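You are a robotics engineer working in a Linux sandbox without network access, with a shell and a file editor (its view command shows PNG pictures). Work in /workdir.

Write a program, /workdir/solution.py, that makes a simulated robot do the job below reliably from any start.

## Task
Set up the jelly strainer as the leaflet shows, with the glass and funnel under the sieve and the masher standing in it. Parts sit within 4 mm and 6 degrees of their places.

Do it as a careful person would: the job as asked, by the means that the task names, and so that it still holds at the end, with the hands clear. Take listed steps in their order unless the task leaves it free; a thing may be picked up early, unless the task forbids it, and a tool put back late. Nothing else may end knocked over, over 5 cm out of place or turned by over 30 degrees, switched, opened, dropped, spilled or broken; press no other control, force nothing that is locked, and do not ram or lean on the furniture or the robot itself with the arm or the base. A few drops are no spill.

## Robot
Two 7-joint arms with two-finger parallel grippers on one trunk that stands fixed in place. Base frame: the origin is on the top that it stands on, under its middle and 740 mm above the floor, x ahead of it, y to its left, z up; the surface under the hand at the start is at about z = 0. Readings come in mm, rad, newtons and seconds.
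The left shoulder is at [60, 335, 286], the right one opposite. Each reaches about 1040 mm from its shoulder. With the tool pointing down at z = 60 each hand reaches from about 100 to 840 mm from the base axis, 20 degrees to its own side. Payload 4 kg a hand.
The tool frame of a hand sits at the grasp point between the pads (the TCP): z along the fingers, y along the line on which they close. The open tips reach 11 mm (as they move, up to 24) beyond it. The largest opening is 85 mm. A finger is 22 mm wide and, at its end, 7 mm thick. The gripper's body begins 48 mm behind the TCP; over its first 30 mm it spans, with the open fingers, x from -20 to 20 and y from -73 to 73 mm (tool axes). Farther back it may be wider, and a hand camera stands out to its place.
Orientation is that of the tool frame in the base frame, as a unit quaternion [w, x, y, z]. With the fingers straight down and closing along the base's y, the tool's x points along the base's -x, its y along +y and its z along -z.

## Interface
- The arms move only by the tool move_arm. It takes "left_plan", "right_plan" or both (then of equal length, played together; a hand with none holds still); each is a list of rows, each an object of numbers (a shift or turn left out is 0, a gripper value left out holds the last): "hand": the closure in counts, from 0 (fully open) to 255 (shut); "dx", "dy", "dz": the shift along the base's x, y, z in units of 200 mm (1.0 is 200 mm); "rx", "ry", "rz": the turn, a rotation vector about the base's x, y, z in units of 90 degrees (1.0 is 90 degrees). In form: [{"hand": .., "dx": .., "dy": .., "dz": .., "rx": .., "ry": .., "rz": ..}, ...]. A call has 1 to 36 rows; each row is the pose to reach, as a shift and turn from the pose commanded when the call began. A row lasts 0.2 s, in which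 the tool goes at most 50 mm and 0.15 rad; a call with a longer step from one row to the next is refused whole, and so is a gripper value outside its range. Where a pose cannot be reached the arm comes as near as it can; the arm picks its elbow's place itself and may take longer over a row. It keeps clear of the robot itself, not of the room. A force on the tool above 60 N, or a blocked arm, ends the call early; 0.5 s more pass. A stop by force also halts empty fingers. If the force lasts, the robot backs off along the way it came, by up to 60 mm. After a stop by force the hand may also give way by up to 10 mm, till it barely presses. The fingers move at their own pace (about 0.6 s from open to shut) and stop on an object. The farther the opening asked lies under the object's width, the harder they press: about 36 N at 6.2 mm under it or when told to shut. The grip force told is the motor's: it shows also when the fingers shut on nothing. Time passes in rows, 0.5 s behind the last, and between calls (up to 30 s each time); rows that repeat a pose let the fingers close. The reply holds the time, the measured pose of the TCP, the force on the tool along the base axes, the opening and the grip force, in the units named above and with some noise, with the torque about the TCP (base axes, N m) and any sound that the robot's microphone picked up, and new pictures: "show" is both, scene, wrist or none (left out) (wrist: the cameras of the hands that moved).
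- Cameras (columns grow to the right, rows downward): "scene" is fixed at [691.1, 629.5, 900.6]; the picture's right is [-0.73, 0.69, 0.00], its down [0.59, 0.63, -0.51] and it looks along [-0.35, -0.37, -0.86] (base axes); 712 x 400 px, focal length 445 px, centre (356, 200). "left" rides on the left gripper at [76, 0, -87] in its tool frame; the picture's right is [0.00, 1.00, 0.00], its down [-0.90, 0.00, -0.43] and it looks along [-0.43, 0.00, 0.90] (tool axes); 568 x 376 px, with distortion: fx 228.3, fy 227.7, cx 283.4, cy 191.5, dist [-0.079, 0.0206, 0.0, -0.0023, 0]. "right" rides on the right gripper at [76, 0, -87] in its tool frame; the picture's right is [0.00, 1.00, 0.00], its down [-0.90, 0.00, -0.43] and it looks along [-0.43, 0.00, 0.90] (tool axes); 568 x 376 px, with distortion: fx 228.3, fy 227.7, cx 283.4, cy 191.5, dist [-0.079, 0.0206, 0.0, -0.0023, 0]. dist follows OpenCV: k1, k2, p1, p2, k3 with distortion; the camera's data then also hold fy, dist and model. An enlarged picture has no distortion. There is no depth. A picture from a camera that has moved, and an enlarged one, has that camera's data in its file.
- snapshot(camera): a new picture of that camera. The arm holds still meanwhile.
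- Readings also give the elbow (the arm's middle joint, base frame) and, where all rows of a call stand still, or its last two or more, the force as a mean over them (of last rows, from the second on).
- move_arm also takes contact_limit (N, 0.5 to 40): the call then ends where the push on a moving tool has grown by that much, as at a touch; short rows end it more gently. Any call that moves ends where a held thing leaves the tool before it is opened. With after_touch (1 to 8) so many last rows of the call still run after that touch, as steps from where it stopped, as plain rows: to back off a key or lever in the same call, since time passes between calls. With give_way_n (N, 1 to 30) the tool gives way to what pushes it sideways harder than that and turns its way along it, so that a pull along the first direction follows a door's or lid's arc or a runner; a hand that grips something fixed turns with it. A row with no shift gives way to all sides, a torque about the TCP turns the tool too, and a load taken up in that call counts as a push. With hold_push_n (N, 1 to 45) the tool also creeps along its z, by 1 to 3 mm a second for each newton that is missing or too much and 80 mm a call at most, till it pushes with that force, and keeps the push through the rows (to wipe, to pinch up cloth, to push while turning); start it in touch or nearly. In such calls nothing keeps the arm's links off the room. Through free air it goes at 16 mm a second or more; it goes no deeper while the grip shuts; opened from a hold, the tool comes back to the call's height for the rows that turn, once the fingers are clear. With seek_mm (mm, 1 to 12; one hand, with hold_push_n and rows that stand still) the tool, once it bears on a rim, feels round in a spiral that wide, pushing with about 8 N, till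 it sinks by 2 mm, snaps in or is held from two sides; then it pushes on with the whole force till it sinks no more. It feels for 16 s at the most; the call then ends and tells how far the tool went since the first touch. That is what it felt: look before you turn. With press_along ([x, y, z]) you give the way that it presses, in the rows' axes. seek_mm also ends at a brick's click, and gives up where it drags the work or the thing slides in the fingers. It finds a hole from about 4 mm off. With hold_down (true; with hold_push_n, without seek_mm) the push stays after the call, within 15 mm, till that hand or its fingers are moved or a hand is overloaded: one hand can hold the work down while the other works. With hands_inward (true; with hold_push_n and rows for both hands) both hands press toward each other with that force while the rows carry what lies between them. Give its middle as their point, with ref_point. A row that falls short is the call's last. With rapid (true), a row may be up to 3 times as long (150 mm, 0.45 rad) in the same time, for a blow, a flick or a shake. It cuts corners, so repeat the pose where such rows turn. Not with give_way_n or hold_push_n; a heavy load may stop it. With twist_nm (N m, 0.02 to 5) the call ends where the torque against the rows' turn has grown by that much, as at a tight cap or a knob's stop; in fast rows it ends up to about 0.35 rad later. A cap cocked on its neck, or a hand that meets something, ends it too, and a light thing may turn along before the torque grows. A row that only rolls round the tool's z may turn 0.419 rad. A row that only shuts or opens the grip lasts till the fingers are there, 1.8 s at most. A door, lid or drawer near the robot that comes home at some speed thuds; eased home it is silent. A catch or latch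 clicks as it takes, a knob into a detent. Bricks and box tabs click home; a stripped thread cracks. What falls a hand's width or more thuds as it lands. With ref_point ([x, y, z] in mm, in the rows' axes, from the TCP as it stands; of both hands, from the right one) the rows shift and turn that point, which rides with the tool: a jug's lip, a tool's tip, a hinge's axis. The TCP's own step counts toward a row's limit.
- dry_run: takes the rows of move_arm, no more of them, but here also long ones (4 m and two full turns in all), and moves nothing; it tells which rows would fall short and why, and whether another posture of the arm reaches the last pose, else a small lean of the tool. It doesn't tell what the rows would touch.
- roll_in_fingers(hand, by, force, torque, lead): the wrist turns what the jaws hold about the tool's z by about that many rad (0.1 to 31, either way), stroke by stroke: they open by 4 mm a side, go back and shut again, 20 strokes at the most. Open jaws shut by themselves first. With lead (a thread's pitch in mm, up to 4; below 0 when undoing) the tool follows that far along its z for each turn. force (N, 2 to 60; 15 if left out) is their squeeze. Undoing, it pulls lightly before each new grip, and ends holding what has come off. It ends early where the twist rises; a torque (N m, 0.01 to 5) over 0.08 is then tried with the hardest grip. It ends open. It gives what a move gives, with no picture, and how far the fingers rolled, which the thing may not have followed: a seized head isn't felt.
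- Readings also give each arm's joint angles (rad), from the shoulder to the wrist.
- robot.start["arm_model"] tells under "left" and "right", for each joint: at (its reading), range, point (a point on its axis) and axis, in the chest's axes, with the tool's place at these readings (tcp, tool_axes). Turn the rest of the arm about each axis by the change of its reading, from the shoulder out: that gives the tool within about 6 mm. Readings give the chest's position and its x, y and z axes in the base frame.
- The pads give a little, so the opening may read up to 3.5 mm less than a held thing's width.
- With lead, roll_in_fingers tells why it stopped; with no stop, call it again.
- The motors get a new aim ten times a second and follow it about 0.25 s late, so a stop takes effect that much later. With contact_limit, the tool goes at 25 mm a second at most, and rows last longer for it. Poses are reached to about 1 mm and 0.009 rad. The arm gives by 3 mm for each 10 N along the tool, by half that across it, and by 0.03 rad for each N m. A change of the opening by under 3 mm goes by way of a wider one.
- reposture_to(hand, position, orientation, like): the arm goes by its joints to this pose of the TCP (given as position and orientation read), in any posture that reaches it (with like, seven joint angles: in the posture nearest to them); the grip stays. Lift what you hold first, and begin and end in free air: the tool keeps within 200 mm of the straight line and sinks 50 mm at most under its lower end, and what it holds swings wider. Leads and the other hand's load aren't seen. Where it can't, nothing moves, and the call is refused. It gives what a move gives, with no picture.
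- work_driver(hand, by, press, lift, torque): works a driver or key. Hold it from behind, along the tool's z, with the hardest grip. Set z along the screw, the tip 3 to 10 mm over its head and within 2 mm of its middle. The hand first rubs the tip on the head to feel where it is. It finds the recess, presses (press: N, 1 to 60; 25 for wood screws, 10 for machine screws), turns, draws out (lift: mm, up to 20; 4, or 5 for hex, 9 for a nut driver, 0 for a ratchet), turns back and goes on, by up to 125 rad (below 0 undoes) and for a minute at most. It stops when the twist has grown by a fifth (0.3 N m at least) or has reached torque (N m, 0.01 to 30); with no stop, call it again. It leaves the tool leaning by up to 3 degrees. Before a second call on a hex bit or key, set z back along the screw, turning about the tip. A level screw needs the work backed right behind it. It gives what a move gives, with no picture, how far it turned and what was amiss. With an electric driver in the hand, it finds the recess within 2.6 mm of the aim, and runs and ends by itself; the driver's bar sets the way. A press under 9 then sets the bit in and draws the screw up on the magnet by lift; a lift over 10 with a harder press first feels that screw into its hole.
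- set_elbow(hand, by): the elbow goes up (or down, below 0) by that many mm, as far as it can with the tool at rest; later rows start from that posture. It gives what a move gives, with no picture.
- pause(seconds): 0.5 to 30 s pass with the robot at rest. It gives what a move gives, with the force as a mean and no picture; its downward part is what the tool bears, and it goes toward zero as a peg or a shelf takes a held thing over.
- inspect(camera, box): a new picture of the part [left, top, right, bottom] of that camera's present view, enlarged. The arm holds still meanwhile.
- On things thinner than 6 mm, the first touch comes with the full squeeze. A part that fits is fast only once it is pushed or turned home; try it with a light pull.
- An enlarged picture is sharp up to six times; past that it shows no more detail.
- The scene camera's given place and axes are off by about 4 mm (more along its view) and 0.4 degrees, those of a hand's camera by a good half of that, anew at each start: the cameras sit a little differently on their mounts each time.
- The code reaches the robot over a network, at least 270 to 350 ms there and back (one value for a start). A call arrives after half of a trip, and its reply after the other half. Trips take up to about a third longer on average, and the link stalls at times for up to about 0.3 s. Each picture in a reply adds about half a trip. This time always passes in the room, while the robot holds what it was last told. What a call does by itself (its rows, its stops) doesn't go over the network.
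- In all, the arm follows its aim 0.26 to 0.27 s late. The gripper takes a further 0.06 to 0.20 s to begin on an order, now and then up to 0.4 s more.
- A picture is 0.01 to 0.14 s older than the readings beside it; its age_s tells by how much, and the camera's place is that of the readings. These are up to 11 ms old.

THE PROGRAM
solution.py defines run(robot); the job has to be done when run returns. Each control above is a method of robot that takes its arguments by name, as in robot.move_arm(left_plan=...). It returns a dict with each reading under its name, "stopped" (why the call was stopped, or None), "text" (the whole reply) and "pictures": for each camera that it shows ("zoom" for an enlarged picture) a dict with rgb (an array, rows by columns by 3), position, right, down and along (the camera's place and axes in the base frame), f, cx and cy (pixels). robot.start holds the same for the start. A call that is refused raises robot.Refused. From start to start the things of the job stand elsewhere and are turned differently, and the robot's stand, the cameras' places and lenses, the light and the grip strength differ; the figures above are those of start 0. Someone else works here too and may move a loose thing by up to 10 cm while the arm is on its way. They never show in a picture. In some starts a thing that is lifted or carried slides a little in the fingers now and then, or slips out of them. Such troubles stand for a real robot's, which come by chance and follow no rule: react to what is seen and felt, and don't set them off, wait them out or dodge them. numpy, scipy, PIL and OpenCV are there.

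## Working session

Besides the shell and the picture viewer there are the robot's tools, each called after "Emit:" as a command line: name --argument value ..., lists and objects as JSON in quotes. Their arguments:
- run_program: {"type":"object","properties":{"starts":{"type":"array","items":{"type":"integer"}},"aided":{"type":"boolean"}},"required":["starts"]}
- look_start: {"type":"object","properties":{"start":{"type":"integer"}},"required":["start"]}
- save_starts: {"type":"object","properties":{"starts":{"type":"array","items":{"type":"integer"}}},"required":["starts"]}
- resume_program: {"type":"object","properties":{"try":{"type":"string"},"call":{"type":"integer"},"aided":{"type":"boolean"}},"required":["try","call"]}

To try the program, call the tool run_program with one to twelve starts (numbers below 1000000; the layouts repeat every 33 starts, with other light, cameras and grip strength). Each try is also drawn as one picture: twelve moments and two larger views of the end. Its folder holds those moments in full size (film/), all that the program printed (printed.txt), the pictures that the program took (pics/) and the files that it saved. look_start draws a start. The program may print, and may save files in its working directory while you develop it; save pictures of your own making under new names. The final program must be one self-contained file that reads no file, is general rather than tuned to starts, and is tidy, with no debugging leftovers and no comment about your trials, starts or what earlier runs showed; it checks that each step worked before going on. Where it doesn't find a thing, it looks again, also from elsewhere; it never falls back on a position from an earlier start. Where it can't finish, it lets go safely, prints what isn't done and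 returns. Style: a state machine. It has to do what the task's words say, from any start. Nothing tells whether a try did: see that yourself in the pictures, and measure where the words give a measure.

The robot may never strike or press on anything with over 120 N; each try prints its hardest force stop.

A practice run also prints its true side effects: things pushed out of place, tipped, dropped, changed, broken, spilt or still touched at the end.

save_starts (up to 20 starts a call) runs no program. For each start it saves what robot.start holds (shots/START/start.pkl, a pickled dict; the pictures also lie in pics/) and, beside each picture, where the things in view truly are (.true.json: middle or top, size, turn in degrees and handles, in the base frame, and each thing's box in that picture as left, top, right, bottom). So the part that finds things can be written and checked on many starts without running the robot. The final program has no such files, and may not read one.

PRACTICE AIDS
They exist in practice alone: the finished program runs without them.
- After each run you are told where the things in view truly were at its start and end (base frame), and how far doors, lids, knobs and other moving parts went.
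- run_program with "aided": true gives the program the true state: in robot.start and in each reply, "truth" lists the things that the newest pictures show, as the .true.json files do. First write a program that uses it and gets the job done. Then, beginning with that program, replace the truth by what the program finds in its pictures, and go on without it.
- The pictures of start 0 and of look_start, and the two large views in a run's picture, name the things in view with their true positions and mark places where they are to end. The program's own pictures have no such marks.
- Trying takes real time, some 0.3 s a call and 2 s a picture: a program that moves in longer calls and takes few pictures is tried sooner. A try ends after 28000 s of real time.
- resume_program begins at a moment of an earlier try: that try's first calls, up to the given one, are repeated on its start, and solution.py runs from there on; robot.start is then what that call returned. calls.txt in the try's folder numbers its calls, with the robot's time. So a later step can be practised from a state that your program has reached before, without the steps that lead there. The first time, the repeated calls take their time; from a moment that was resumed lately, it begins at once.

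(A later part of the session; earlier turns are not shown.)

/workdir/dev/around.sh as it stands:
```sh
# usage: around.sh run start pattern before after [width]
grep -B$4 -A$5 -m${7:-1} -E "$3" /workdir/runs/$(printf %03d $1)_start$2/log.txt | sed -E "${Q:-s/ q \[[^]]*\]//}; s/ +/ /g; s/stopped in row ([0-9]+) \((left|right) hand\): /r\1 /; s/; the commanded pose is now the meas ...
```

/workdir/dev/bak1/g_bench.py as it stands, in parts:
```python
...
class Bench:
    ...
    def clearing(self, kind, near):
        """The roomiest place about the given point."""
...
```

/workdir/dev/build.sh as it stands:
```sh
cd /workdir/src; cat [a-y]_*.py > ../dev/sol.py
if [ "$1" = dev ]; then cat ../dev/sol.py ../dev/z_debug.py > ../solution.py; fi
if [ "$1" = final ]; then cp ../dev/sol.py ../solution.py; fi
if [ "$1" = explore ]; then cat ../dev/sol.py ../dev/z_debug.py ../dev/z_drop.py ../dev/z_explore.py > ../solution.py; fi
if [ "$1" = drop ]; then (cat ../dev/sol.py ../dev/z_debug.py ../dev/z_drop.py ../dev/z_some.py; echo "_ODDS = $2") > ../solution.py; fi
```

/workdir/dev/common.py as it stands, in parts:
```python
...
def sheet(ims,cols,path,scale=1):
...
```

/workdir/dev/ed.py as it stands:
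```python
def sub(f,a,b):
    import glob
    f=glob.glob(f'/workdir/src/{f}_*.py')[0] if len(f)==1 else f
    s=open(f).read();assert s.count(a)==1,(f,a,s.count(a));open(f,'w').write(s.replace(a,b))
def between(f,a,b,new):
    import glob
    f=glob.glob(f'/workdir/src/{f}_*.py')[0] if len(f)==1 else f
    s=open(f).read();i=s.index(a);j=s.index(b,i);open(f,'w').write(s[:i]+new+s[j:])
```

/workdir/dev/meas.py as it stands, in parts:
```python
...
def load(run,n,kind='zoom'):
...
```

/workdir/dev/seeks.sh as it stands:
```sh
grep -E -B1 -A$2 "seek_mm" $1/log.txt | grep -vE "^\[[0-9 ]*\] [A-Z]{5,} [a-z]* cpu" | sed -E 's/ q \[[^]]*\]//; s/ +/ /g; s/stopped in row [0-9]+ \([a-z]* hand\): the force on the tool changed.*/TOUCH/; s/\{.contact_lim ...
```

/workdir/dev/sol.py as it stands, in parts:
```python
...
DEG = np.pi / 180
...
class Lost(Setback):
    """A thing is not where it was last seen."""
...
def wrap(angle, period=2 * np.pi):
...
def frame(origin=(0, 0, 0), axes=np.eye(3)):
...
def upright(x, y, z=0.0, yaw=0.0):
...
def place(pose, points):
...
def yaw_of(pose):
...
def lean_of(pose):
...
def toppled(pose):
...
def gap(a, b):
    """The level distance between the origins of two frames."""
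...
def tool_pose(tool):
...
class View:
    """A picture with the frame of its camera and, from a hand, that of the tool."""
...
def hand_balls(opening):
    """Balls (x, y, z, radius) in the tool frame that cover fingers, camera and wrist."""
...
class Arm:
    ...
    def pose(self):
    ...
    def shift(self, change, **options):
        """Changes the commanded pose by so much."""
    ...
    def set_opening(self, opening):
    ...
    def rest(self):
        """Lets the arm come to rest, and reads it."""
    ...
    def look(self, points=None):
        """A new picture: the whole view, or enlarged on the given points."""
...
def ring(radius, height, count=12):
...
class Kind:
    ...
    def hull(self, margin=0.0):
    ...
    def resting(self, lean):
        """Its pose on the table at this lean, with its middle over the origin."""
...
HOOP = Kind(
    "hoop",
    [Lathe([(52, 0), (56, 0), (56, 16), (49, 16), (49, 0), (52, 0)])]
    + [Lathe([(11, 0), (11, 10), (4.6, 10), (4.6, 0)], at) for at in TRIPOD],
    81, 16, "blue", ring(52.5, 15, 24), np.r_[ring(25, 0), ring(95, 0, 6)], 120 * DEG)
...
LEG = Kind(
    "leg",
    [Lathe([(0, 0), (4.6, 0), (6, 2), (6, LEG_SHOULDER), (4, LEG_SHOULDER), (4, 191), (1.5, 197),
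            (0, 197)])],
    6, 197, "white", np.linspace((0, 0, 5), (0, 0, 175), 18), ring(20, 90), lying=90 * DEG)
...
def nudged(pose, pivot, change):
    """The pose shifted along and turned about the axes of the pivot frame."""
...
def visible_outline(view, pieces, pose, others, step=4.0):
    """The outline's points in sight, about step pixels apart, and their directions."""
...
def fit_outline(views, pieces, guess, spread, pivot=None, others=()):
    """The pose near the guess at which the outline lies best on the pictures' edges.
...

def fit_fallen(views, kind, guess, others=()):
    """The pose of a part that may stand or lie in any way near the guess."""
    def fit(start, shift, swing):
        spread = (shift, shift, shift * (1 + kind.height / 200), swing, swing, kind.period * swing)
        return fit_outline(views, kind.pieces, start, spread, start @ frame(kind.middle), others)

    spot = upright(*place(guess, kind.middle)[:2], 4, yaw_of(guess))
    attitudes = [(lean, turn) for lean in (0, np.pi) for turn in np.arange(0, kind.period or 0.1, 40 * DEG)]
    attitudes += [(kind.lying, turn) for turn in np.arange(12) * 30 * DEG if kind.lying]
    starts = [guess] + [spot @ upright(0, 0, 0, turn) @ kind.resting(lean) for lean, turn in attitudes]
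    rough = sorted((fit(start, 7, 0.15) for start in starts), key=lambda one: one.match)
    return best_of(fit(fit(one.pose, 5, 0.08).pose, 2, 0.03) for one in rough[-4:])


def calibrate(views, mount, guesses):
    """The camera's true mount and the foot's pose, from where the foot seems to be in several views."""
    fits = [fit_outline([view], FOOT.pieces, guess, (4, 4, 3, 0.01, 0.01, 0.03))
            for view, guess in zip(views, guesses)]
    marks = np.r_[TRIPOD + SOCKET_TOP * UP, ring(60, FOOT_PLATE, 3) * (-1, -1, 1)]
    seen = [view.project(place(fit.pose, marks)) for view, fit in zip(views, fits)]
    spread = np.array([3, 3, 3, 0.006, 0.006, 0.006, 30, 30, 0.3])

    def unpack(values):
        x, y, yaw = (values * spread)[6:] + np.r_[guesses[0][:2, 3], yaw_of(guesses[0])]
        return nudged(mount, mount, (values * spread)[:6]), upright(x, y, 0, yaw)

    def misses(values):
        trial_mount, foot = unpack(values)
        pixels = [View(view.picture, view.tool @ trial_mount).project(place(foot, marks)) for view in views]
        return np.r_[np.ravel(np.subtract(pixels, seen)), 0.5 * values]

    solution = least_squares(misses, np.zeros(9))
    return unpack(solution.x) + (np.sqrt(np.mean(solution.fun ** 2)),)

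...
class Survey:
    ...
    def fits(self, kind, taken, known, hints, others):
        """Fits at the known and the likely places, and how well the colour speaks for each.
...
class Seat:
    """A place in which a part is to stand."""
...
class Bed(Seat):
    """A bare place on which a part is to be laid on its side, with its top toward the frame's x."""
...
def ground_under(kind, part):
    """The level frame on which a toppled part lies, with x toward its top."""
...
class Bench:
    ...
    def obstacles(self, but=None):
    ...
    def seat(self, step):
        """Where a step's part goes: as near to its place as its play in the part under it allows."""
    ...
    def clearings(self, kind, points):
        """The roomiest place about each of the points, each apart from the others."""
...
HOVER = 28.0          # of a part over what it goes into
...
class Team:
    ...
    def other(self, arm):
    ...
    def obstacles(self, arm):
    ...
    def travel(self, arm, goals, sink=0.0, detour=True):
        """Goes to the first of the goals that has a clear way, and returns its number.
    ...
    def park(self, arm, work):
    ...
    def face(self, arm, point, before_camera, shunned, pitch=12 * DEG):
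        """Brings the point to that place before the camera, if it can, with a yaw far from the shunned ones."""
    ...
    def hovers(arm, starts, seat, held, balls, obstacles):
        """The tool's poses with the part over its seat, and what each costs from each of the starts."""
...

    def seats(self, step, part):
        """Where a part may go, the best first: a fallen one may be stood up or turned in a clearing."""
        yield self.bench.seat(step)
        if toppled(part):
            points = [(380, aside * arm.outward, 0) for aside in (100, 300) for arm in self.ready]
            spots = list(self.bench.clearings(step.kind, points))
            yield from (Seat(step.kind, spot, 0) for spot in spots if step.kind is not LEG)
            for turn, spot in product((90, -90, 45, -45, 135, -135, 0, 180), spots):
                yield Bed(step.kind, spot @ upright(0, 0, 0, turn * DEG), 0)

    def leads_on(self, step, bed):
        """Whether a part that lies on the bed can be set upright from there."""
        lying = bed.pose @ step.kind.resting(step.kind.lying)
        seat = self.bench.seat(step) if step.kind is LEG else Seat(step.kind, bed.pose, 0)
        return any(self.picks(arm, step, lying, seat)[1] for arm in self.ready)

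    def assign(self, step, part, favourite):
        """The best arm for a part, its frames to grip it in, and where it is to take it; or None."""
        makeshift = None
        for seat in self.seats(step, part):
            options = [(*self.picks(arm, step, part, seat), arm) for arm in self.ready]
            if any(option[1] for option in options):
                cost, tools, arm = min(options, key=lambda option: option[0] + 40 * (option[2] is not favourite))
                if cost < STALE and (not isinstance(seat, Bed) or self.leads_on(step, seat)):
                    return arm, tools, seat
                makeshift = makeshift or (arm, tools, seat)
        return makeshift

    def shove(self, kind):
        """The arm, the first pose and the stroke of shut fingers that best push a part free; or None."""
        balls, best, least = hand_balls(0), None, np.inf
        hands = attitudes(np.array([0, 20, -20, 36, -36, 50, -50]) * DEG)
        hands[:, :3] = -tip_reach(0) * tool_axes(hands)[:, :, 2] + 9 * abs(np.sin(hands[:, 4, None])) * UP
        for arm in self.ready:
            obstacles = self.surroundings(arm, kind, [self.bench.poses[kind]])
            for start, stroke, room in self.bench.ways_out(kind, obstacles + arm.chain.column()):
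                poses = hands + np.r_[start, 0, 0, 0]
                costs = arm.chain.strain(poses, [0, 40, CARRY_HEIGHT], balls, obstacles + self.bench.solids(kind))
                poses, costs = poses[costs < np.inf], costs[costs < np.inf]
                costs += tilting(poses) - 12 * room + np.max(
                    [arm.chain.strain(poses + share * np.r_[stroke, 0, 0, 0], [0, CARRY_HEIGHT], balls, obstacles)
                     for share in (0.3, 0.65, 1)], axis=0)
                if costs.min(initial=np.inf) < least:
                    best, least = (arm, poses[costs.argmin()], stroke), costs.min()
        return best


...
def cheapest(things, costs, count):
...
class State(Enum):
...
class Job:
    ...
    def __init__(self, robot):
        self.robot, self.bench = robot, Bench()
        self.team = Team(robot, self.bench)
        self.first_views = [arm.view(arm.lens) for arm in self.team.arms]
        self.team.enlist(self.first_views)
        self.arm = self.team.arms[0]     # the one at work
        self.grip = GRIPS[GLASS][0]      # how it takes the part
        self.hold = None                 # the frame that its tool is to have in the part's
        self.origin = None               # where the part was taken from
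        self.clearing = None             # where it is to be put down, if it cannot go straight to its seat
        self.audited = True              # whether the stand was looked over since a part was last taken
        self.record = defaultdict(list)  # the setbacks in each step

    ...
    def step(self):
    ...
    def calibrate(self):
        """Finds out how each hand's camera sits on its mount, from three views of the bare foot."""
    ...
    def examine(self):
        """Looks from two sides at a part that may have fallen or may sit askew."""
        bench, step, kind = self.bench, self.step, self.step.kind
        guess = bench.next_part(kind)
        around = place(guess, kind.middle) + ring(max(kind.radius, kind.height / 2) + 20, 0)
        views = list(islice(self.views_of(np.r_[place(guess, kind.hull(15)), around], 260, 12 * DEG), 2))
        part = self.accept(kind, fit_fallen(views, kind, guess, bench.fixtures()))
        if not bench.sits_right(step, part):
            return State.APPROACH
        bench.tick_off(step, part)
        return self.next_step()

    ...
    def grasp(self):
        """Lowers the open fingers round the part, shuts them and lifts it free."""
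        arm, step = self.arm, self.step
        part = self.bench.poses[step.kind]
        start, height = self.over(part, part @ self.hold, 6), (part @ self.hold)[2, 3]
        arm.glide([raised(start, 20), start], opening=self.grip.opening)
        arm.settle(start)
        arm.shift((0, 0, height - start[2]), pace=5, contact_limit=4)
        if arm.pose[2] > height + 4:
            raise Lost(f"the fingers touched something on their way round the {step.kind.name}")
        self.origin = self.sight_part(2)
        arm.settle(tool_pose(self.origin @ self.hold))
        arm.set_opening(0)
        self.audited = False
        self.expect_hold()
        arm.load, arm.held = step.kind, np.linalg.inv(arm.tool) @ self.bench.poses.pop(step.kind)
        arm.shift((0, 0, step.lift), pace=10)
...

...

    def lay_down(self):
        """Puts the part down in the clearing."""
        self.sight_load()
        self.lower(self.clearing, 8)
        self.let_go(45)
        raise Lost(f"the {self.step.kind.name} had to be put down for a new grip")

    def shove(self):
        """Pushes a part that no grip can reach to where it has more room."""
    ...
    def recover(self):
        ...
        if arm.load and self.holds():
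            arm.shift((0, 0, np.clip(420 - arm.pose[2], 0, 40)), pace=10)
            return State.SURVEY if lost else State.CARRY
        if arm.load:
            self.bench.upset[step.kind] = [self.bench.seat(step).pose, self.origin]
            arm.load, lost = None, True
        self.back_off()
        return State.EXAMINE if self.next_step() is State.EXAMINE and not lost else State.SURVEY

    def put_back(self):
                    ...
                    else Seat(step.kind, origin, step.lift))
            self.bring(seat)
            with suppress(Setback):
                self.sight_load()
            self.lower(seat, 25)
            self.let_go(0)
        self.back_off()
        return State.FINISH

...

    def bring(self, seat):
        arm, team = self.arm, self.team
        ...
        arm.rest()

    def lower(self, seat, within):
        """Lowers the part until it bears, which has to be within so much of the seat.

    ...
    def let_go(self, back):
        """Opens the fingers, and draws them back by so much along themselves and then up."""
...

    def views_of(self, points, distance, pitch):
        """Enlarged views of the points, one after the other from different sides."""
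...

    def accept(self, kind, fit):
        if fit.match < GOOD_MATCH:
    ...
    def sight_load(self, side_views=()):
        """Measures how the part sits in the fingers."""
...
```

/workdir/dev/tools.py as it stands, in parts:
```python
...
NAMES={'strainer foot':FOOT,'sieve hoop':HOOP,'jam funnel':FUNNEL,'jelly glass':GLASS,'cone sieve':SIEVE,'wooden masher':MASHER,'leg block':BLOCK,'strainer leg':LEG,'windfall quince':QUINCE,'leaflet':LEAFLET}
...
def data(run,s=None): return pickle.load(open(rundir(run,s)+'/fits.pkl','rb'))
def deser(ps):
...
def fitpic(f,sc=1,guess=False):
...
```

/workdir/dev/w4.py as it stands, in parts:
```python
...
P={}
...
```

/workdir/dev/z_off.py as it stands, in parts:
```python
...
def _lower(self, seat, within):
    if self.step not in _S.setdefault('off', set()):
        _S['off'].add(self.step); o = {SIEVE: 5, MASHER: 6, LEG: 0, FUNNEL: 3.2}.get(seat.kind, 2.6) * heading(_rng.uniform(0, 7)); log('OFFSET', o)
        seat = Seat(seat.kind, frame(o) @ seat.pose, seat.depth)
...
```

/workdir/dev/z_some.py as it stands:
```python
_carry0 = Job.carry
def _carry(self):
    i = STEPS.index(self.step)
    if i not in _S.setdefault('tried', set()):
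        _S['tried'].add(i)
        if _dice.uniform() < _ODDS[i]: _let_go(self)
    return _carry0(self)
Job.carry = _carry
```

Emit:
resume_program --try "035_start1" --call 140 --aided true

```text
start 1: the program ran to its end; ended at 408 s after 46 calls; force stops 0; side effects: none; picture: runs/036_start1/film.png
truly, at the start (base frame, mm): strainer foot middle [363.0, 84.0, 24.0], turned 88.0 degrees; strainer leg middle [313.0, 320.0, 107.0], turned -91.0 degrees; strainer leg middle [312.0, 270.0, 107.0], turned -91.0 degrees; strainer leg middle [311.0, 220.0, 107.0], turned -91.0 degrees; jelly glass middle [428.0, 304.0, 39.0], turned 148.0 degrees; jam funnel middle [200.0, 315.0, 23.0], turned 19.0 degrees; sieve hoop middle [164.0, -120.0, 8.0], turned -3.0 degrees; cone sieve middle [383.0, -205.0, 42.0], turned -101.0 degrees; wooden masher middle [94.0, 79.0, 61.0], turned 52.0 degrees; stewing pan middle [580.0, 605.0, 46.0], turned 75.0 degrees; leaflet middle [635.0, 137.0, 133.0], turned -91.0 degrees; leg block middle [312.0, 270.0, 19.0], turned -91.0 degrees
truly, at the end (base frame, mm): strainer foot middle [363.0, 84.0, 24.0], turned 88.0 degrees; strainer leg middle [293.0, 87.0, 112.0], turned -132.0 degrees; strainer leg middle [401.0, 144.0, 112.0], turned -106.0 degrees; strainer leg middle [396.0, 22.0, 112.0], turned -91.0 degrees; jelly glass middle [365.0, 85.0, 52.0], turned 148.0 degrees; jam funnel middle [366.0, 84.0, 100.0], turned 22.0 degrees; sieve hoop middle [164.0, -120.0, 8.0], turned -3.0 degrees; cone sieve middle [383.0, -205.0, 42.0], turned -101.0 degrees; wooden masher middle [94.0, 79.0, 61.0], turned 52.0 degrees; leg block middle [312.0, 270.0, 19.0], turned -91.0 degrees; leaflet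 middle [635.0, 137.0, 133.0], turned -91.0 degrees; windfall quince middle [521.0, -411.0, 42.0], turned 10.0 degrees
```

```bash
cd /workdir && d=$(ls -d runs/*start1 | tail -1); awk '/GRASP/{p=1} p' $d/log.txt | grep -E "fit [0-9]+ |: 10\}" | sed -E 's/ q \[[^]]*\]//; s/ +/ /g; s/stopped in row ([0-9]+).*/TOUCH/; s/\{.contact_limit.: ([0-9]+)\}/cl\1/; s/,//g; s/^\[[0-9 ]*\]//' | cut -c1-130 | head -16; cd dev; python mkresume.py 35 6 0 1
```

```text
 fit 2 leg m0.81 n55 [169.15 110.57 7.81] d [0.67 0.52 0. ] [ 0. 0. -0.11] lean 90.4 E[1.9 0.5 1.2] 90
 fit 3 leg m0.72 n38 [293.54 83.88 74.31] d [ 0. -1.52 -1.04] [-0.31 0.1 -0. ] lean 0.3 E[-1. -1.1 0.8] 0
 fit 4 foot m0.61 n252 [361.56 83.14 0. ] d [-3.6 -0.9 0. ] [0. 0. 0.6] lean 0.0 E[-1.4 -0.9 -0.5] 0
 move l 11 cl10 [275.0 74.2 83.2] F [-1.4 -0.6 5.1] w 11.8 22.1 
 fit 5 leg m0.84 n86 [291.64 85.98 13.08] d [0.03 0.16 0.08] [-0.07 0.05 -0. ] lean 0.1 E[-1.3 -0.9 -0.4] 0
```

Emit:
resume_program --try "035_start6" --call 49 --aided true

```text
start 6: the program ran to its end; ended at 435 s after 117 calls; force stops 0; side effects: none; picture: runs/037_start6/film.png
truly, at the start (base frame, mm): strainer foot middle [309.0, 323.0, 24.0], turned -10.0 degrees; strainer leg middle [645.0, 386.0, 107.0], turned -157.0 degrees; strainer leg middle [599.0, 367.0, 107.0], turned -157.0 degrees; strainer leg middle [553.0, 347.0, 107.0], turned -157.0 degrees; jelly glass middle [599.0, 134.0, 39.0], turned 7.0 degrees; jam funnel middle [503.0, 195.0, 23.0], turned 6.0 degrees; sieve hoop middle [111.0, 165.0, 8.0], turned -128.0 degrees; cone sieve middle [332.0, -12.0, 42.0], turned 34.0 degrees; wooden masher middle [428.0, 96.0, 61.0], turned -124.0 degrees; leaflet middle [702.0, -6.0, 133.0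], turned -130.0 degrees; windfall quince middle [338.0, -303.0, 42.0], turned -135.0 degrees; leg block middle [599.0, 367.0, 19.0], turned -157.0 degrees; windfall quince middle [219.0, -305.0, 42.0], turned -35.0 degrees
truly, at the end (base frame, mm): strainer foot middle [309.0, 323.0, 24.0], turned -10.0 degrees; strainer leg middle [553.0, 347.0, 107.0], turned -157.0 degrees; jelly glass middle [308.0, 322.0, 52.0], turned 173.0 degrees; jam funnel middle [307.0, 323.0, 100.0], turned 166.0 degrees; sieve hoop middle [111.0, 165.0, 8.0], turned -128.0 degrees; cone sieve middle [332.0, -12.0, 42.0], turned 34.0 degrees; wooden masher middle [428.0, 96.0, 61.0], turned -124.0 degrees; leg block middle [599.0, 367.0, 19.0], turned -157.0 degrees; windfall quince middle [338.0, -303.0, 42.0], turned -135.0 degrees; windfall quince middle [219.0, -305.0, 42.0], turned -35.0 degrees; windfall quince middle [295.0, -405.0, 37.0], turned -85.0 degrees
shove: the glass had to be pushed to where it can be gripped
approach: the funnel is not where it was
```

```bash
cd /workdir && r=$(ls -d runs/*start6 | tail -1 | cut -c6-8 | sed 's/^0*//'); sh dev/around.sh $r 6 "SHOVE" 1 9 130; grep -A1 -E "CHECK (glass|funnel)" runs/035_start1/log.txt | grep fit | sed -E 's/ +/ /g' | cut -c1-130; cd dev; python mkresume.py 35 20 1
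```

```text
[22 179] APPROACH glass 
[22 179] SHOVE glass 
[23 200] move l 2 [516.5 306.7 188.8] F [-0.3 0.2 -0.4] w 0.0 34.8 
[24 207] move l 25 [519.3 282.4 166.1] F [-0.5 0.0 -0.4] w 0.0 35.4 
[25 213] move l 28 cl4 [518.4 282.3 36.3] F [-0.6 -0.9 0.0] w 0.0 35.1 
[26 221] move l 35 cl6 [436.7 425.5 36.7] F [-0.3 0.5 0.0] w 0.0 35.4 
[27 223] move l 3 [440.8 418.4 36.5] F [0.6 0.3 1.1] w 0.0 35.6 
[28 225] move l 8 [440.7 418.5 167.5] F [0.1 -0.1 -0.2] w 0.0 35.2 
[28 225] SETBACK the glass had to be pushed to where it can be gripped
[28 225] RECOVER glass 
[29 227] move l 2 [440.7 418.2 166.7] F [-0.8 -0.2 0.5] w 79.8 0.1 
[58 137] fit 22 glass m0.75 n223 [364.29 83.65 12.84] d [ 1.24 -0.35 -0.16] [-0.14 0. -0. ] lean 0.1 E[-0.7 -0.3 -0.2] 0
[81 192] fit 27 funnel m0.84 n239 [366.49 86.4 76.78] d [ 2.29 1.86 -0.22] [0.15 0.09 0. ] lean 0.2 E[ 0.5 0.3 -0.2] 0
```

Emit:
resume_program --try "035_start20" --call 76 --aided true

```text
start 20: the program ran to its end; ended at 495 s after 131 calls; force stops 0; side effects: none; picture: runs/038_start20/film.png
truly, at the start (base frame, mm): strainer foot middle [216.0, 300.0, 24.0], turned -87.0 degrees; strainer leg middle [381.0, 594.0, 107.0], turned -121.0 degrees; strainer leg middle [355.0, 551.0, 107.0], turned -121.0 degrees; strainer leg middle [330.0, 508.0, 107.0], turned -121.0 degrees; jelly glass middle [409.0, 361.0, 39.0], turned 158.0 degrees; jam funnel middle [138.0, 509.0, 23.0], turned -163.0 degrees; sieve hoop middle [159.0, 69.0, 8.0], turned -163.0 degrees; cone sieve middle [384.0, 5.0, 42.0], turned -179.0 degrees; wooden masher middle [416.0, 194.0, 61.0], turned -90.0 degrees; leaflet middle [613.0, 235.0, 133.0], turned -88.0 degrees; leg block middle [356.0, 551.0, 19.0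], turned -121.0 degrees; windfall quince middle [603.0, -126.0, 42.0], turned -90.0 degrees; windfall quince middle [521.0, -211.0, 42.0], turned 10.0 degrees; stewing pan middle [580.0, 805.0, 46.0], turned 75.0 degrees; windfall quince middle [645.0, -228.0, 37.0], turned -40.0 degrees
truly, at the end (base frame, mm): strainer foot middle [216.0, 300.0, 24.0], turned -87.0 degrees; strainer leg middle [381.0, 594.0, 107.0], turned -121.0 degrees; strainer leg middle [355.0, 551.0, 107.0], turned -121.0 degrees; strainer leg middle [330.0, 508.0, 107.0], turned -121.0 degrees; jelly glass middle [215.0, 300.0, 52.0], turned -157.0 degrees; jam funnel middle [217.0, 300.0, 100.0], turned -97.0 degrees; sieve hoop middle [159.0, 69.0, 8.0], turned -163.0 degrees; cone sieve middle [384.0, 5.0, 42.0], turned -179.0 degrees; wooden masher middle [416.0, 194.0, 61.0], turned -90.0 degrees; leg block middle [356.0, 551.0, 19.0], turned -121.0 degrees; leaflet middle [613.0, 235.0, 133.0], turned -88.0 degrees
shove: the funnel had to be pushed to where it can be gripped
lay_down: the funnel had to be put down for a new grip
```

```bash
cd /workdir/dev && sed -i 's/{SIEVE: 5, MASHER: 6, LEG: 0, FUNNEL: 3.2}.get(seat.kind, 2.6)/{LEG: 3.5, HOOP: 7}.get(seat.kind, 0)/' z_off.py && sh build.sh drop "[0,0,1,0,1,0,0,0]" && cat z_off.py >> ../solution.py
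```

```text
(no output)
```

Emit:
run_program --starts '[1,18]' --aided true

```text
start 1: the program ran to its end; ended at 943 s after 428 calls; force stops 0; side effects: none; picture: runs/039_start1/film.png
truly, at the start (base frame, mm): strainer foot middle [363.0, 84.0, 24.0], turned 88.0 degrees; strainer leg middle [313.0, 320.0, 107.0], turned -91.0 degrees; strainer leg middle [312.0, 270.0, 107.0], turned -91.0 degrees; strainer leg middle [311.0, 220.0, 107.0], turned -91.0 degrees; jelly glass middle [428.0, 304.0, 39.0], turned 148.0 degrees; jam funnel middle [200.0, 315.0, 23.0], turned 19.0 degrees; sieve hoop middle [164.0, -120.0, 8.0], turned -3.0 degrees; cone sieve middle [383.0, -205.0, 42.0], turned -101.0 degrees; wooden masher middle [94.0, 79.0, 61.0], turned 52.0 degrees; stewing pan middle [580.0, 605.0, 46.0], turned 75.0 degrees; leaflet middle [635.0, 137.0, 133.0], turned -91.0 degrees; leg block middle [312.0, 270.0, 19.0], turned -91.0 degrees
truly, at the end (base frame, mm): strainer foot middle [363.0, 84.0, 24.0], turned 88.0 degrees; strainer leg middle [293.0, 87.0, 112.0], turned 43.0 degrees; strainer leg middle [401.0, 143.0, 112.0], turned -89.0 degrees; strainer leg middle [396.0, 22.0, 112.0], turned 177.0 degrees; jelly glass middle [364.0, 84.0, 52.0], turned 148.0 degrees; jam funnel middle [363.0, 84.0, 100.0], turned 18.0 degrees; sieve hoop middle [370.0, 95.0, 199.0], turned -33.0 degrees; cone sieve middle [364.0, 84.0, 180.0], turned -100.0 degrees; wooden masher middle [364.0, 85.0, 203.0], turned 53.0 degrees; leg block middle [312.0, 270.0, 19.0], turned -91.0 degrees; windfall quince middle [521.0, -411.0, 42.0], turned 10.0 degrees
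carry: the held thing left the tool
insert: the leg stopped 34 mm short of its seat
insert: the leg stopped 34 mm short of its seat
carry: the held thing left the tool
insert: the leg stopped 33 mm short of its seat
insert: the leg stopped 33 mm short of its seat
insert: the leg stopped 33 mm short of its seat
approach: the hoop is not where it was
insert: the hoop stopped 19 mm short of its seat
The strainer is set up.

start 18: the program ran to its end; ended at 852 s after 403 calls; force stops 0; side effects: none; picture: runs/039_start18/film.png
truly, at the start (base frame, mm): strainer foot middle [378.0, 287.0, 24.0], turned -134.0 degrees; strainer leg middle [638.0, 312.0, 107.0], turned -116.0 degrees; strainer leg middle [616.0, 267.0, 107.0], turned -116.0 degrees; strainer leg middle [594.0, 222.0, 107.0], turned -116.0 degrees; jelly glass middle [560.0, 599.0, 39.0], turned 148.0 degrees; jam funnel middle [442.0, 130.0, 23.0], turned -45.0 degrees; sieve hoop middle [176.0, 161.0, 8.0], turned -111.0 degrees; cone sieve middle [386.0, -116.0, 42.0], turned -129.0 degrees; wooden masher middle [327.0, 109.0, 61.0], turned 135.0 degrees; leaflet middle [705.0, 16.0, 133.0], turned -133.0 degrees; leg block middle [616.0, 267.0, 19.0], turned -116.0 degrees
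truly, at the end (base frame, mm): strainer foot middle [378.0, 287.0, 24.0], turned -134.0 degrees; strainer leg middle [679.0, 402.0, 27.0], turned 142.0 degrees; strainer leg middle [311.0, 268.0, 112.0], turned -131.0 degrees; strainer leg middle [395.0, 355.0, 112.0], turned -145.0 degrees; jelly glass middle [379.0, 287.0, 52.0], turned 148.0 degrees; jam funnel middle [378.0, 286.0, 100.0], turned -45.0 degrees; sieve hoop middle [176.0, 161.0, 8.0], turned -111.0 degrees; cone sieve middle [386.0, -116.0, 42.0], turned -129.0 degrees; wooden masher middle [327.0, 109.0, 61.0], turned 135.0 degrees; windfall quince middle [338.0, -303.0, 42.0], turned -135.0 degrees; windfall quince middle [219.0, -305.0, 42.0], turned -35.0 degrees; windfall quince middle [295.0, -405.0, 37.0], turned -85.0 degrees
carry: the held thing left the tool
examine: the leg is not where it was
insert: the leg stopped 34 mm short of its seat
insert: the leg stopped 34 mm short of its seat
carry: the held thing left the tool
insert: the leg stopped 41 mm short of its seat
insert: the leg stopped 32 mm short of its seat
insert: the leg stopped 31 mm short of its seat
insert: the leg stopped 32 mm short of its seat
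insert: the leg stopped 32 mm short of its seat
insert: the leg stopped 32 mm short of its seat
insert: the leg stopped 32 mm short of its seat
insert: the leg stopped 31 mm short of its seat
insert: the leg stopped 32 mm short of its seat
insert: the leg stopped 31 mm short of its seat
insert: the leg stopped 32 mm short of its seat
Not in place: leg, hoop, sieve, masher
```

```bash
cd /workdir/dev && cat > side.py <<'EOF'
from tools import *
import sys
ims=[]
for d in sorted(glob.glob(f'/workdir/runs/{int(sys.argv[1]):03d}_*')):
    for i,f in enumerate(pickle.load(open(d+'/fits.pkl','rb'))['fits']):
        if len(f['views'])==2 and f['spread'][0]==1:
            k=[k for k in NAMES.values() if k.name==f['name']][0];m=place(f['pose'],k.middle)
            print(d[-7:],i,k.name,f"m{f['match']:.2f} n{f['points']} lean{lean_of(f['pose'])/DEG:.1f}",[((m-t['centre']).round(1).tolist(),t['tilt']) for t in f['truth'] if t['name'].endswith(k.name) and np.linalg.norm(m-t['centre'])<30],'dyaw',round(wrap(View(*f['views'][0]).yaw-View(*f['views'][1]).yaw)/DEG),'pitch',round(tool_pose(f['view'][2])[4]/DEG))
            ims.append(fitpic(dict(f,view=f['views'][1])))
if ims: sheet(ims[:6],3,'/workdir/v/a.png',.7)
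EOF
python side.py $(ls ../runs | tail -1 | cut -c1-3 | sed 's/^0*//')
```

```text
Traceback (most recent call last):
  File "/workdir/dev/side.py", line 8, in <module>
    print(d[-7:],i,k.name,f"m{f['match']:.2f} n{f['points']} lean{lean_of(f['pose'])/DEG:.1f}",[((m-t['centre']).round(1).tolist(),t['tilt']) for t in f['truth'] if t['name'].endswith(k.name) and np.linalg.norm(m-t['centre'])<30],'dyaw',round(wrap(View(*f['views'][0]).yaw-View(*f['views'][1]).yaw)/DEG),'pitch',round(tool_pose(f['view'][2])[4]/DEG))
                                                ~^^^^^^^^^^
KeyError: 'points'
```

```bash
cd /workdir/dev && sed -i "s/ n{f\['points'\]}//" side.py && python side.py 39;  awk '/DROP/{p++} p==2' ../runs/039_start18/log.txt | grep -E "fit [0-9]+ |: 10\}|: 5\}.*stopped" | sed -E 's/ q \[[^]]*\]//; s/ +/ /g; s/stopped in row ([0-9]+).*/TOUCH/; s/\{.contact_limit.: ([0-9]+)\}/cl\1/; s/,//g; s/^\[[0-9 ]*\]//' | cut -c1-130 | sed -n '7,26p'
```

```text
_start1 40 leg m0.73 lean0.9 [([-0.2, 0.8, -0.8], 1)] dyaw 90 pitch -52
_start1 48 leg m0.62 lean0.4 [([-0.9, -0.8, 0.3], 0)] dyaw 89 pitch 0
_start1 65 leg m0.75 lean0.3 [([-0.4, -0.7, -1.0], 1)] dyaw 97 pitch 56
_start1 68 leg m0.70 lean0.8 [([-0.8, -1.3, -0.6], 1)] dyaw 96 pitch 56
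_start1 93 hoop m0.82 lean0.2 [([-6.9, -10.8, 0.4], 0)] dyaw 88 pitch 0
start18 41 leg m0.69 lean0.1 [([0.6, -0.1, 0.2], 0)] dyaw 74 pitch -56
start18 49 leg m0.68 lean0.4 [([0.4, 0.0, -0.1], 0)] dyaw 109 pitch 0
start18 66 leg m0.65 lean12.5 [([2.7, -3.5, 15.9], 167)] dyaw 83 pitch -45
start18 69 leg m0.73 lean8.5 [([2.5, -2.9, 16.7], 171)] dyaw 97 pitch -33
start18 74 leg m0.66 lean0.2 [([1.2, -0.8, 16.4], 180)] dyaw 97 pitch -24
start18 77 leg m0.68 lean0.4 [([0.8, -0.6, 16.5], 180)] dyaw 97 pitch -24
start18 82 leg m0.67 lean0.3 [([1.5, -0.1, 16.9], 179)] dyaw 97 pitch -24
start18 85 leg m0.68 lean0.3 [([0.4, -0.9, 17.0], 180)] dyaw 96 pitch -24
start18 90 leg m0.66 lean0.4 [([1.3, -0.6, 16.5], 179)] dyaw 96 pitch -24
 fit 60 leg m0.78 n111 [720.24 475.27 17.1 ] d [ 9.65 13.42 2.43] [-3.75 1.26 -6.85] lean 87.7 E[-13.4 -21.1 -4. ] 103
 fit 61 leg m0.78 n57 [717.81 475.04 17.1 ] d [-2.42 -0.22 0. ] [ 0. -0. 2.93] lean 87.7 E[-11.4 -23.8 -4. ] 103
 fit 62 leg m0.65 n57 [718.03 474.38 17.1 ] d [ 0.22 -0.67 0. ] [-0. -0. -0.5] lean 87.7 E[-12. -24.1 -4. ] 103
 fit 63 leg m0.81 n38 [427.09 235.4 75.32] d [ 1.1 0.21 -0.21] [ 0.07 -0.31 0.13] lean 0.1 E[-1.8 4.5 26.8] 169
 fit 64 foot m0.63 n269 [379.27 286.08 0. ] d [2.21 0.41 0. ] [0. 0. 0.02] lean 0.0 E[ 1.3 -0.9 -0.5] 0
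 move l 7 cl5 [436.2 223.6 169.7] F [-0.4 0.5 1.2] w 11.8 26.9 TOUCH
 fit 65 foot m0.74 n500 [377.32 286.27 0. ] d [-1.95 0.19 0. ] [0. 0. 0.05] lean 0.0 E[-0.7 -0.7 -0.5] 0
 fit 66 leg m0.65 n140 [423.07 248.91 65.75] d [-6.04 10.25 -7.98] [10.72 6.46 0.12] lean 12.5 E[ 2.7 -3.5 15.9] 167
 fit 67 foot m0.67 n264 [379.33 286.15 0. ] d [0.06 0.07 0. ] [0. 0. 0.04] lean 0.0 E[ 1.3 -0.9 -0.5] 0
 move l 11 cl10 [430.7 234.0 172.2] F [0.5 0.7 0.3] w 11.8 26.6 TOUCH
 fit 68 foot m0.69 n467 [377.48 286.51 0. ] d [-1.85 0.36 0. ] [0. 0. 0.15] lean 0.0 E[-0.5 -0.5 -0.5] 0
 fit 69 leg m0.73 n142 [417.44 249.5 74.26] d [-11.77 10.51 0.53] [5.74 6.35 0.01] lean 8.5 E[ 2.5 -2.9 16.7] 171
 fit 70 foot m0.71 n251 [379.21 286.34 0. ] d [-0.12 0.19 0. ] [0. 0. 0.04] lean 0.0 E[ 1.2 -0.7 -0.5] 0
 move l 11 cl10 [428.6 236.4 172.7] F [0.3 -0.5 -0.1] w 11.8 27.2 TOUCH
 fit 71 leg m0.93 n37 [428.71 237.53 75.71] d [ 0.07 -0.12 -0.03] [-0.05 0. -0.03] lean 0.3 E[ 1.2 -0.6 17.2] 180
 fit 72 foot m0.70 n250 [379.09 286.44 0. ] d [-0.12 0.1 0. ] [0. 0. 0.01] lean 0.0 E[ 1.1 -0.6 -0.5] 0
 move l 11 cl10 [429.7 238.3 172.8] F [-0.3 0.6 0.5] w 11.8 26.1 TOUCH
 fit 73 foot m0.68 n468 [377.31 286.58 0. ] d [-1.78 0.14 0. ] [0. 0. 0.05] lean 0.0 E[-0.7 -0.4 -0.5] 0
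 fit 74 leg m0.66 n142 [426.97 237.21 75.95] d [-0.57 0.42 0.14] [ 0.07 0.14 -0.03] lean 0.2 E[ 1.2 -0.8 16.4] 180
 fit 75 foot m0.71 n251 [379.14 286.66 0. ] d [0.04 0.22 0. ] [ 0. 0. -0.] lean 0.0 E[ 1.1 -0.3 -0.5] 0
```

View /workdir/v/a.png

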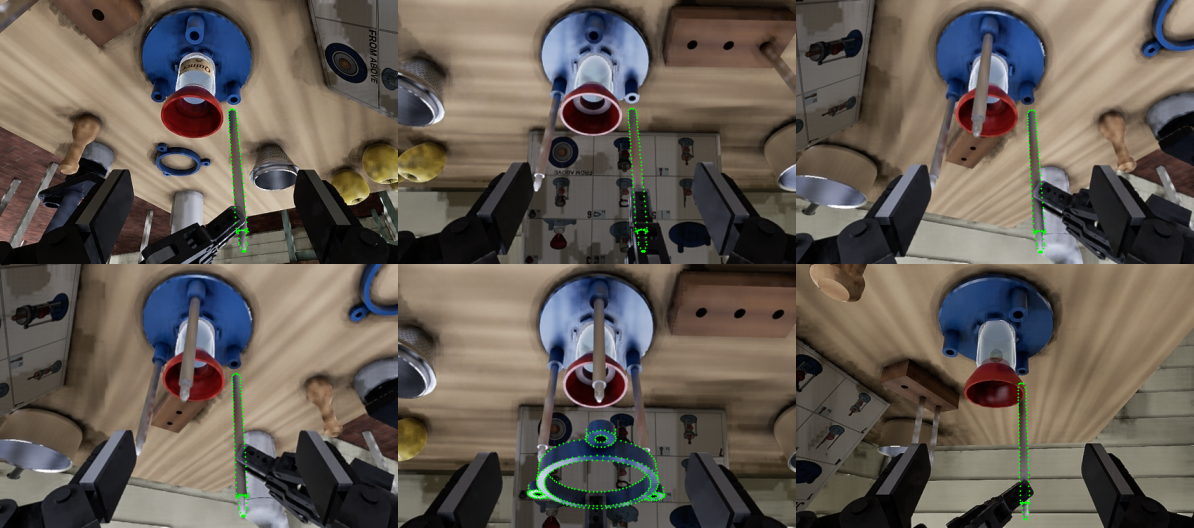

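```bash
cd /workdir/dev && python - <<'EOF'
from tools import *
F=data(39,18)['fits'];f=F[60]
print(len(f['views']),[(tool_pose(v[2])*[1,1,1,57,57,57]).round() for v in f['views']])
sheet([fitpic(dict(f,view=v),1,True) for v in f['views']]+[fitpic(F[61])],3,'/workdir/v/a.png',.8)
EOF
```

```text
2 [array([716., 354., 172.,  60.,   5.,   1.]), array([ 714.,  343.,  171., -120.,    5.,    0.])]
```

View /workdir/v/a.png

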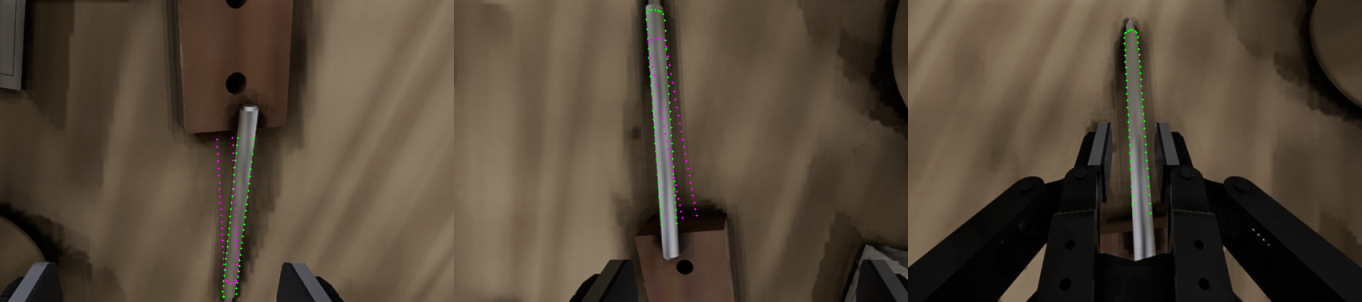

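```bash
cd /workdir/dev && python - <<'EOF'
from ed import *
between('e','def fit_fallen(','def calibrate(','''def fit_fallen(views, kind, guess, others=()):
    """The pose of a part that may stand or lie in any way near the guess."""
    def fit(start, shift, swing):
        spread = (shift, shift, shift * (1 + kind.height / 200), swing, swing, kind.period * swing)
        return fit_outline(views, kind.pieces, start, spread, start @ frame(kind.middle), others)

    def refined(start):
        return fit(fit(start, 5, 0.08).pose, 2, 0.03)

    def merit(one):  # a pose counts less for what it buries in other things
        whole = sum(len(visible_outline(view, kind.pieces, one.pose, ())[0]) for view in views)
        return one.match * min(one.points / (whole + 1), 0.95) ** 0.3

    spot = upright(*place(guess, kind.middle)[:2], 4, yaw_of(guess))
    attitudes = [(lean, turn) for lean in (0, np.pi) for turn in np.arange(0, kind.period or 0.1, 40 * DEG)]
    attitudes += [(kind.lying, turn) for turn in np.arange(12) * 30 * DEG if kind.lying]
    starts = [guess] + [spot @ upright(0, 0, 0, turn) @ kind.resting(lean) for lean, turn in attitudes]
    rough = sorted((fit(start, 7, 0.15) for start in starts), key=merit)
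    best = max((refined(one.pose) for one in rough[-4:]), key=merit)
    if kind is LEG:  # its shaft fits either way round, and anywhere along itself
        starts = [nudged(best.pose, best.pose @ frame(kind.middle), np.array([0, 0, slide, flip, 0, 0]))
                  for slide, flip in product((-36, -18, 0, 18, 36), (0, np.pi))]
        best = max([best] + [refined(fit(start, 5, 0.15).pose) for start in starts], key=merit)
    return best


''')
sub('i','''        around = place(guess, kind.middle) + ring(max(kind.radius, kind.height / 2) + 20, 0)
        views = list(islice(self.views_of(np.r_[place(guess, kind.hull(15)), around], 260, 12 * DEG), 2))
''','''        around = place(guess, kind.middle) + ring(max(kind.radius, 0.6 * kind.height) + 20, 0)
        lengthwise = [yaw_of(ground_under(kind, guess)) + turn for turn in (0, np.pi) if toppled(guess)]
        views = list(islice(self.views_of(np.r_[place(guess, kind.hull(15)), around], 260, 12 * DEG, lengthwise), 2))
''')
between('i','    def views_of(','    def accept(','''    def views_of(self, points, distance, pitch, shunned=()):
        """Enlarged views of the points, one after the other from different sides."""
        team, middle, shunned = self.team, frame(points.mean(0)), list(shunned)
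        for self.arm in sorted(team.free, key=lambda arm: abs(gap(middle, frame(arm.chain.shoulder)) - 380)):
            team.park(team.other(self.arm), [middle])
            for aside in (50, -50):
                with suppress(Setback):
                    if team.face(self.arm, middle[:3, 3], (aside, -30, distance), shunned, pitch):
                        shunned.append(self.arm.pose[3])
                        yield self.arm.look(points)

''')
EOF
sh build.sh; cat > fall2.py <<'EOF'
from tools import *
import sys
K={k.name:k for k in NAMES.values()}
def f(d):
    out=[]
    for i,x in enumerate(pickle.load(open(d+'/fits.pkl','rb'))['fits']):
        if not any(x['spread']) and x.get('truth') and x['name'] in K and 'views' in x:
            k=K[x['name']];T=[t for t in x['truth'] if t['name'].endswith(k.name) and np.linalg.norm(t['centre']-place(x['guess'],k.middle))<50]
            if not T or any(o[0]==k.name and o[1]==T[0]['centre'] for o in out): continue
            t0=time.process_time();n=fit_fallen([View(*v) for v in x['views']],k,x['guess'],[(deser(p),w) for p,w in x['others']])
            e=lambda p:min((round(float(np.linalg.norm(t['centre']-place(p,k.middle)))-12.3*(k is HOOP)),round(abs(lean_of(p)/DEG-t['tilt']))) for t in T)
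            out.append((k.name,T[0]['centre'],d[14:],i,e(x['pose']),e(n.pose),round(float(n.match),2),round(time.process_time()-t0)))
    return out
if __name__=='__main__':
    from multiprocessing import Pool
    with Pool(2) as P: R=sum(P.map(f,[d for d in sorted(glob.glob('/workdir/runs/0[2-9]*')) if glob.glob(d+'/fits.pkl')],1),[])
    bad=[r for r in R if max(r[4]+r[5])>4];print(len(R),'cases',sum(r[0]=='leg' for r in R),'legs; max cpu',max(r[-1] for r in R))
    for r in bad:print(r)
EOF
OMP_NUM_THREADS=1 timeout 570 python fall2.py
```

```text
77 cases 10 legs; max cpu 4
('masher', [475.0, -315.0, 51.0], '035_start4', 137, (9, 12), (9, 12), 0.45, 3)
('leg', [683.0, 412.0, 25.0], '039_start18', 60, (25, 15), (1, 2), 0.84, 3)
```

```bash
cd /workdir/dev && python - <<'EOF'
from ed import *
between('h','    def seats(self, step, part):','    def leads_on(','''    def spare_seats(self, kind):
        """Where a part may be stood up or laid down for a new grip, the best first."""
        points = [(380, aside * arm.outward, 0) for aside in (100, 300) for arm in self.ready]
        spots = list(self.bench.clearings(kind, points))
        return [Seat(kind, spot, 0) for spot in spots if kind is not LEG] + [
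            Bed(kind, spot @ upright(0, 0, 0, turn * DEG), 0)
            for turn, spot in product((90, -90, 45, -45, 135, -135, 0, 180), spots)]

''')
sub('h','''        for seat in self.seats(step, part):''','''        for seat in [self.bench.seat(step)] + (self.spare_seats(step.kind) if toppled(part) else []):''')
between('i','    def lay_down(self):','    def shove(','''    def lay_down(self):
        """Puts the part down in the clearing."""
        self.set_down(self.clearing, 45)
        self.bench.upset.setdefault(self.step.kind, [])
        raise Lost(f"the {self.step.kind.name} had to be put down for a new grip")

''')
sub('i','''            self.bring(seat)
            with suppress(Setback):
                self.sight_load()
            self.lower(seat, 25)
            self.let_go(0)
''','''            self.bring(seat)
            self.set_down(seat, 0)
''')
between('i','    def bring(self, seat):','    def lower(','''    def hovers(self, seat):
        """The best poses of the tool that have the held part over the seat."""
        arm, balls = self.arm, hand_balls(self.grip.opening)
        poses, costs = self.team.hovers(arm, arm.pose[None], seat, arm.held, balls, self.team.obstacles(arm))
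        return cheapest(poses, costs[0], 8)

    def bring(self, seat):
        arm, team = self.arm, self.team
        team.park(team.other(arm), [arm.tool, seat.pose])
        team.travel(arm, self.hovers(seat), seat.depth + HOVER)
        arm.rest()

    def set_down(self, seat, back):
        with suppress(Stuck):
            self.sight_load()
        self.lower(seat, 25)
        self.let_go(back)

''')
sub('i','''            arm.shift((0, 0, np.clip(420 - arm.pose[2], 0, 40)), pace=10)
            return State.SURVEY if lost else State.CARRY
''','''            arm.shift((0, 0, np.clip(420 - arm.pose[2], 0, 40)), pace=10)
            self.hitches += 1
            if self.hitches % 4 == 0:
                seats = (seat for seat in self.team.spare_seats(step.kind) if len(self.hovers(seat)))
                self.clearing = next(seats, self.clearing)
            return State.SURVEY if lost else State.CARRY
''')
sub('i','''        self.audited = True              # whether''','''        self.hitches = 0                 # the setbacks since then
        self.audited = True              # whether''')
sub('i','''        self.origin = None               # where the part was taken from
        self.clearing = None             # where it is to be put down, if it cannot go straight to its seat
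        self.hitches = 0                 # the setbacks since then
''','''        self.origin = None               # where the part was taken from
        self.hitches = 0                 # the setbacks since it was taken
        self.clearing = None             # where it is to be put down, if it cannot go straight to its seat
''')
sub('i','''        arm.set_opening(0)
        self.audited = False
''','''        arm.set_opening(0)
        self.audited, self.hitches = False, 0
''')
EOF
sh build.sh drop "[.45,.45,.25,.25,.25,.5,.5,.5]"; awk 'length>120' sol.py; cp ../src/* bak2/; export OMP_NUM_THREADS=1; timeout 400 python mockfall.py "[(5,0,0),(26,7,0),(8,3,0),(2,6,0)]" 2>&1 | tail -5
```

```text
5 glass0 OK [613. 442.] -171 l45 >-45 cpu3 
26 masher7 OK [338.  49.] 132 l-12 >-12 r-5 >-4 r-38 >56 l12 >12 cpu21 
8 leg3 OK [243. 150.] 137 r0 >0 r45 >-45 cpu21 
2 sieve6 OK [208. -75.] 71 l11 >-56 cpu2 
```

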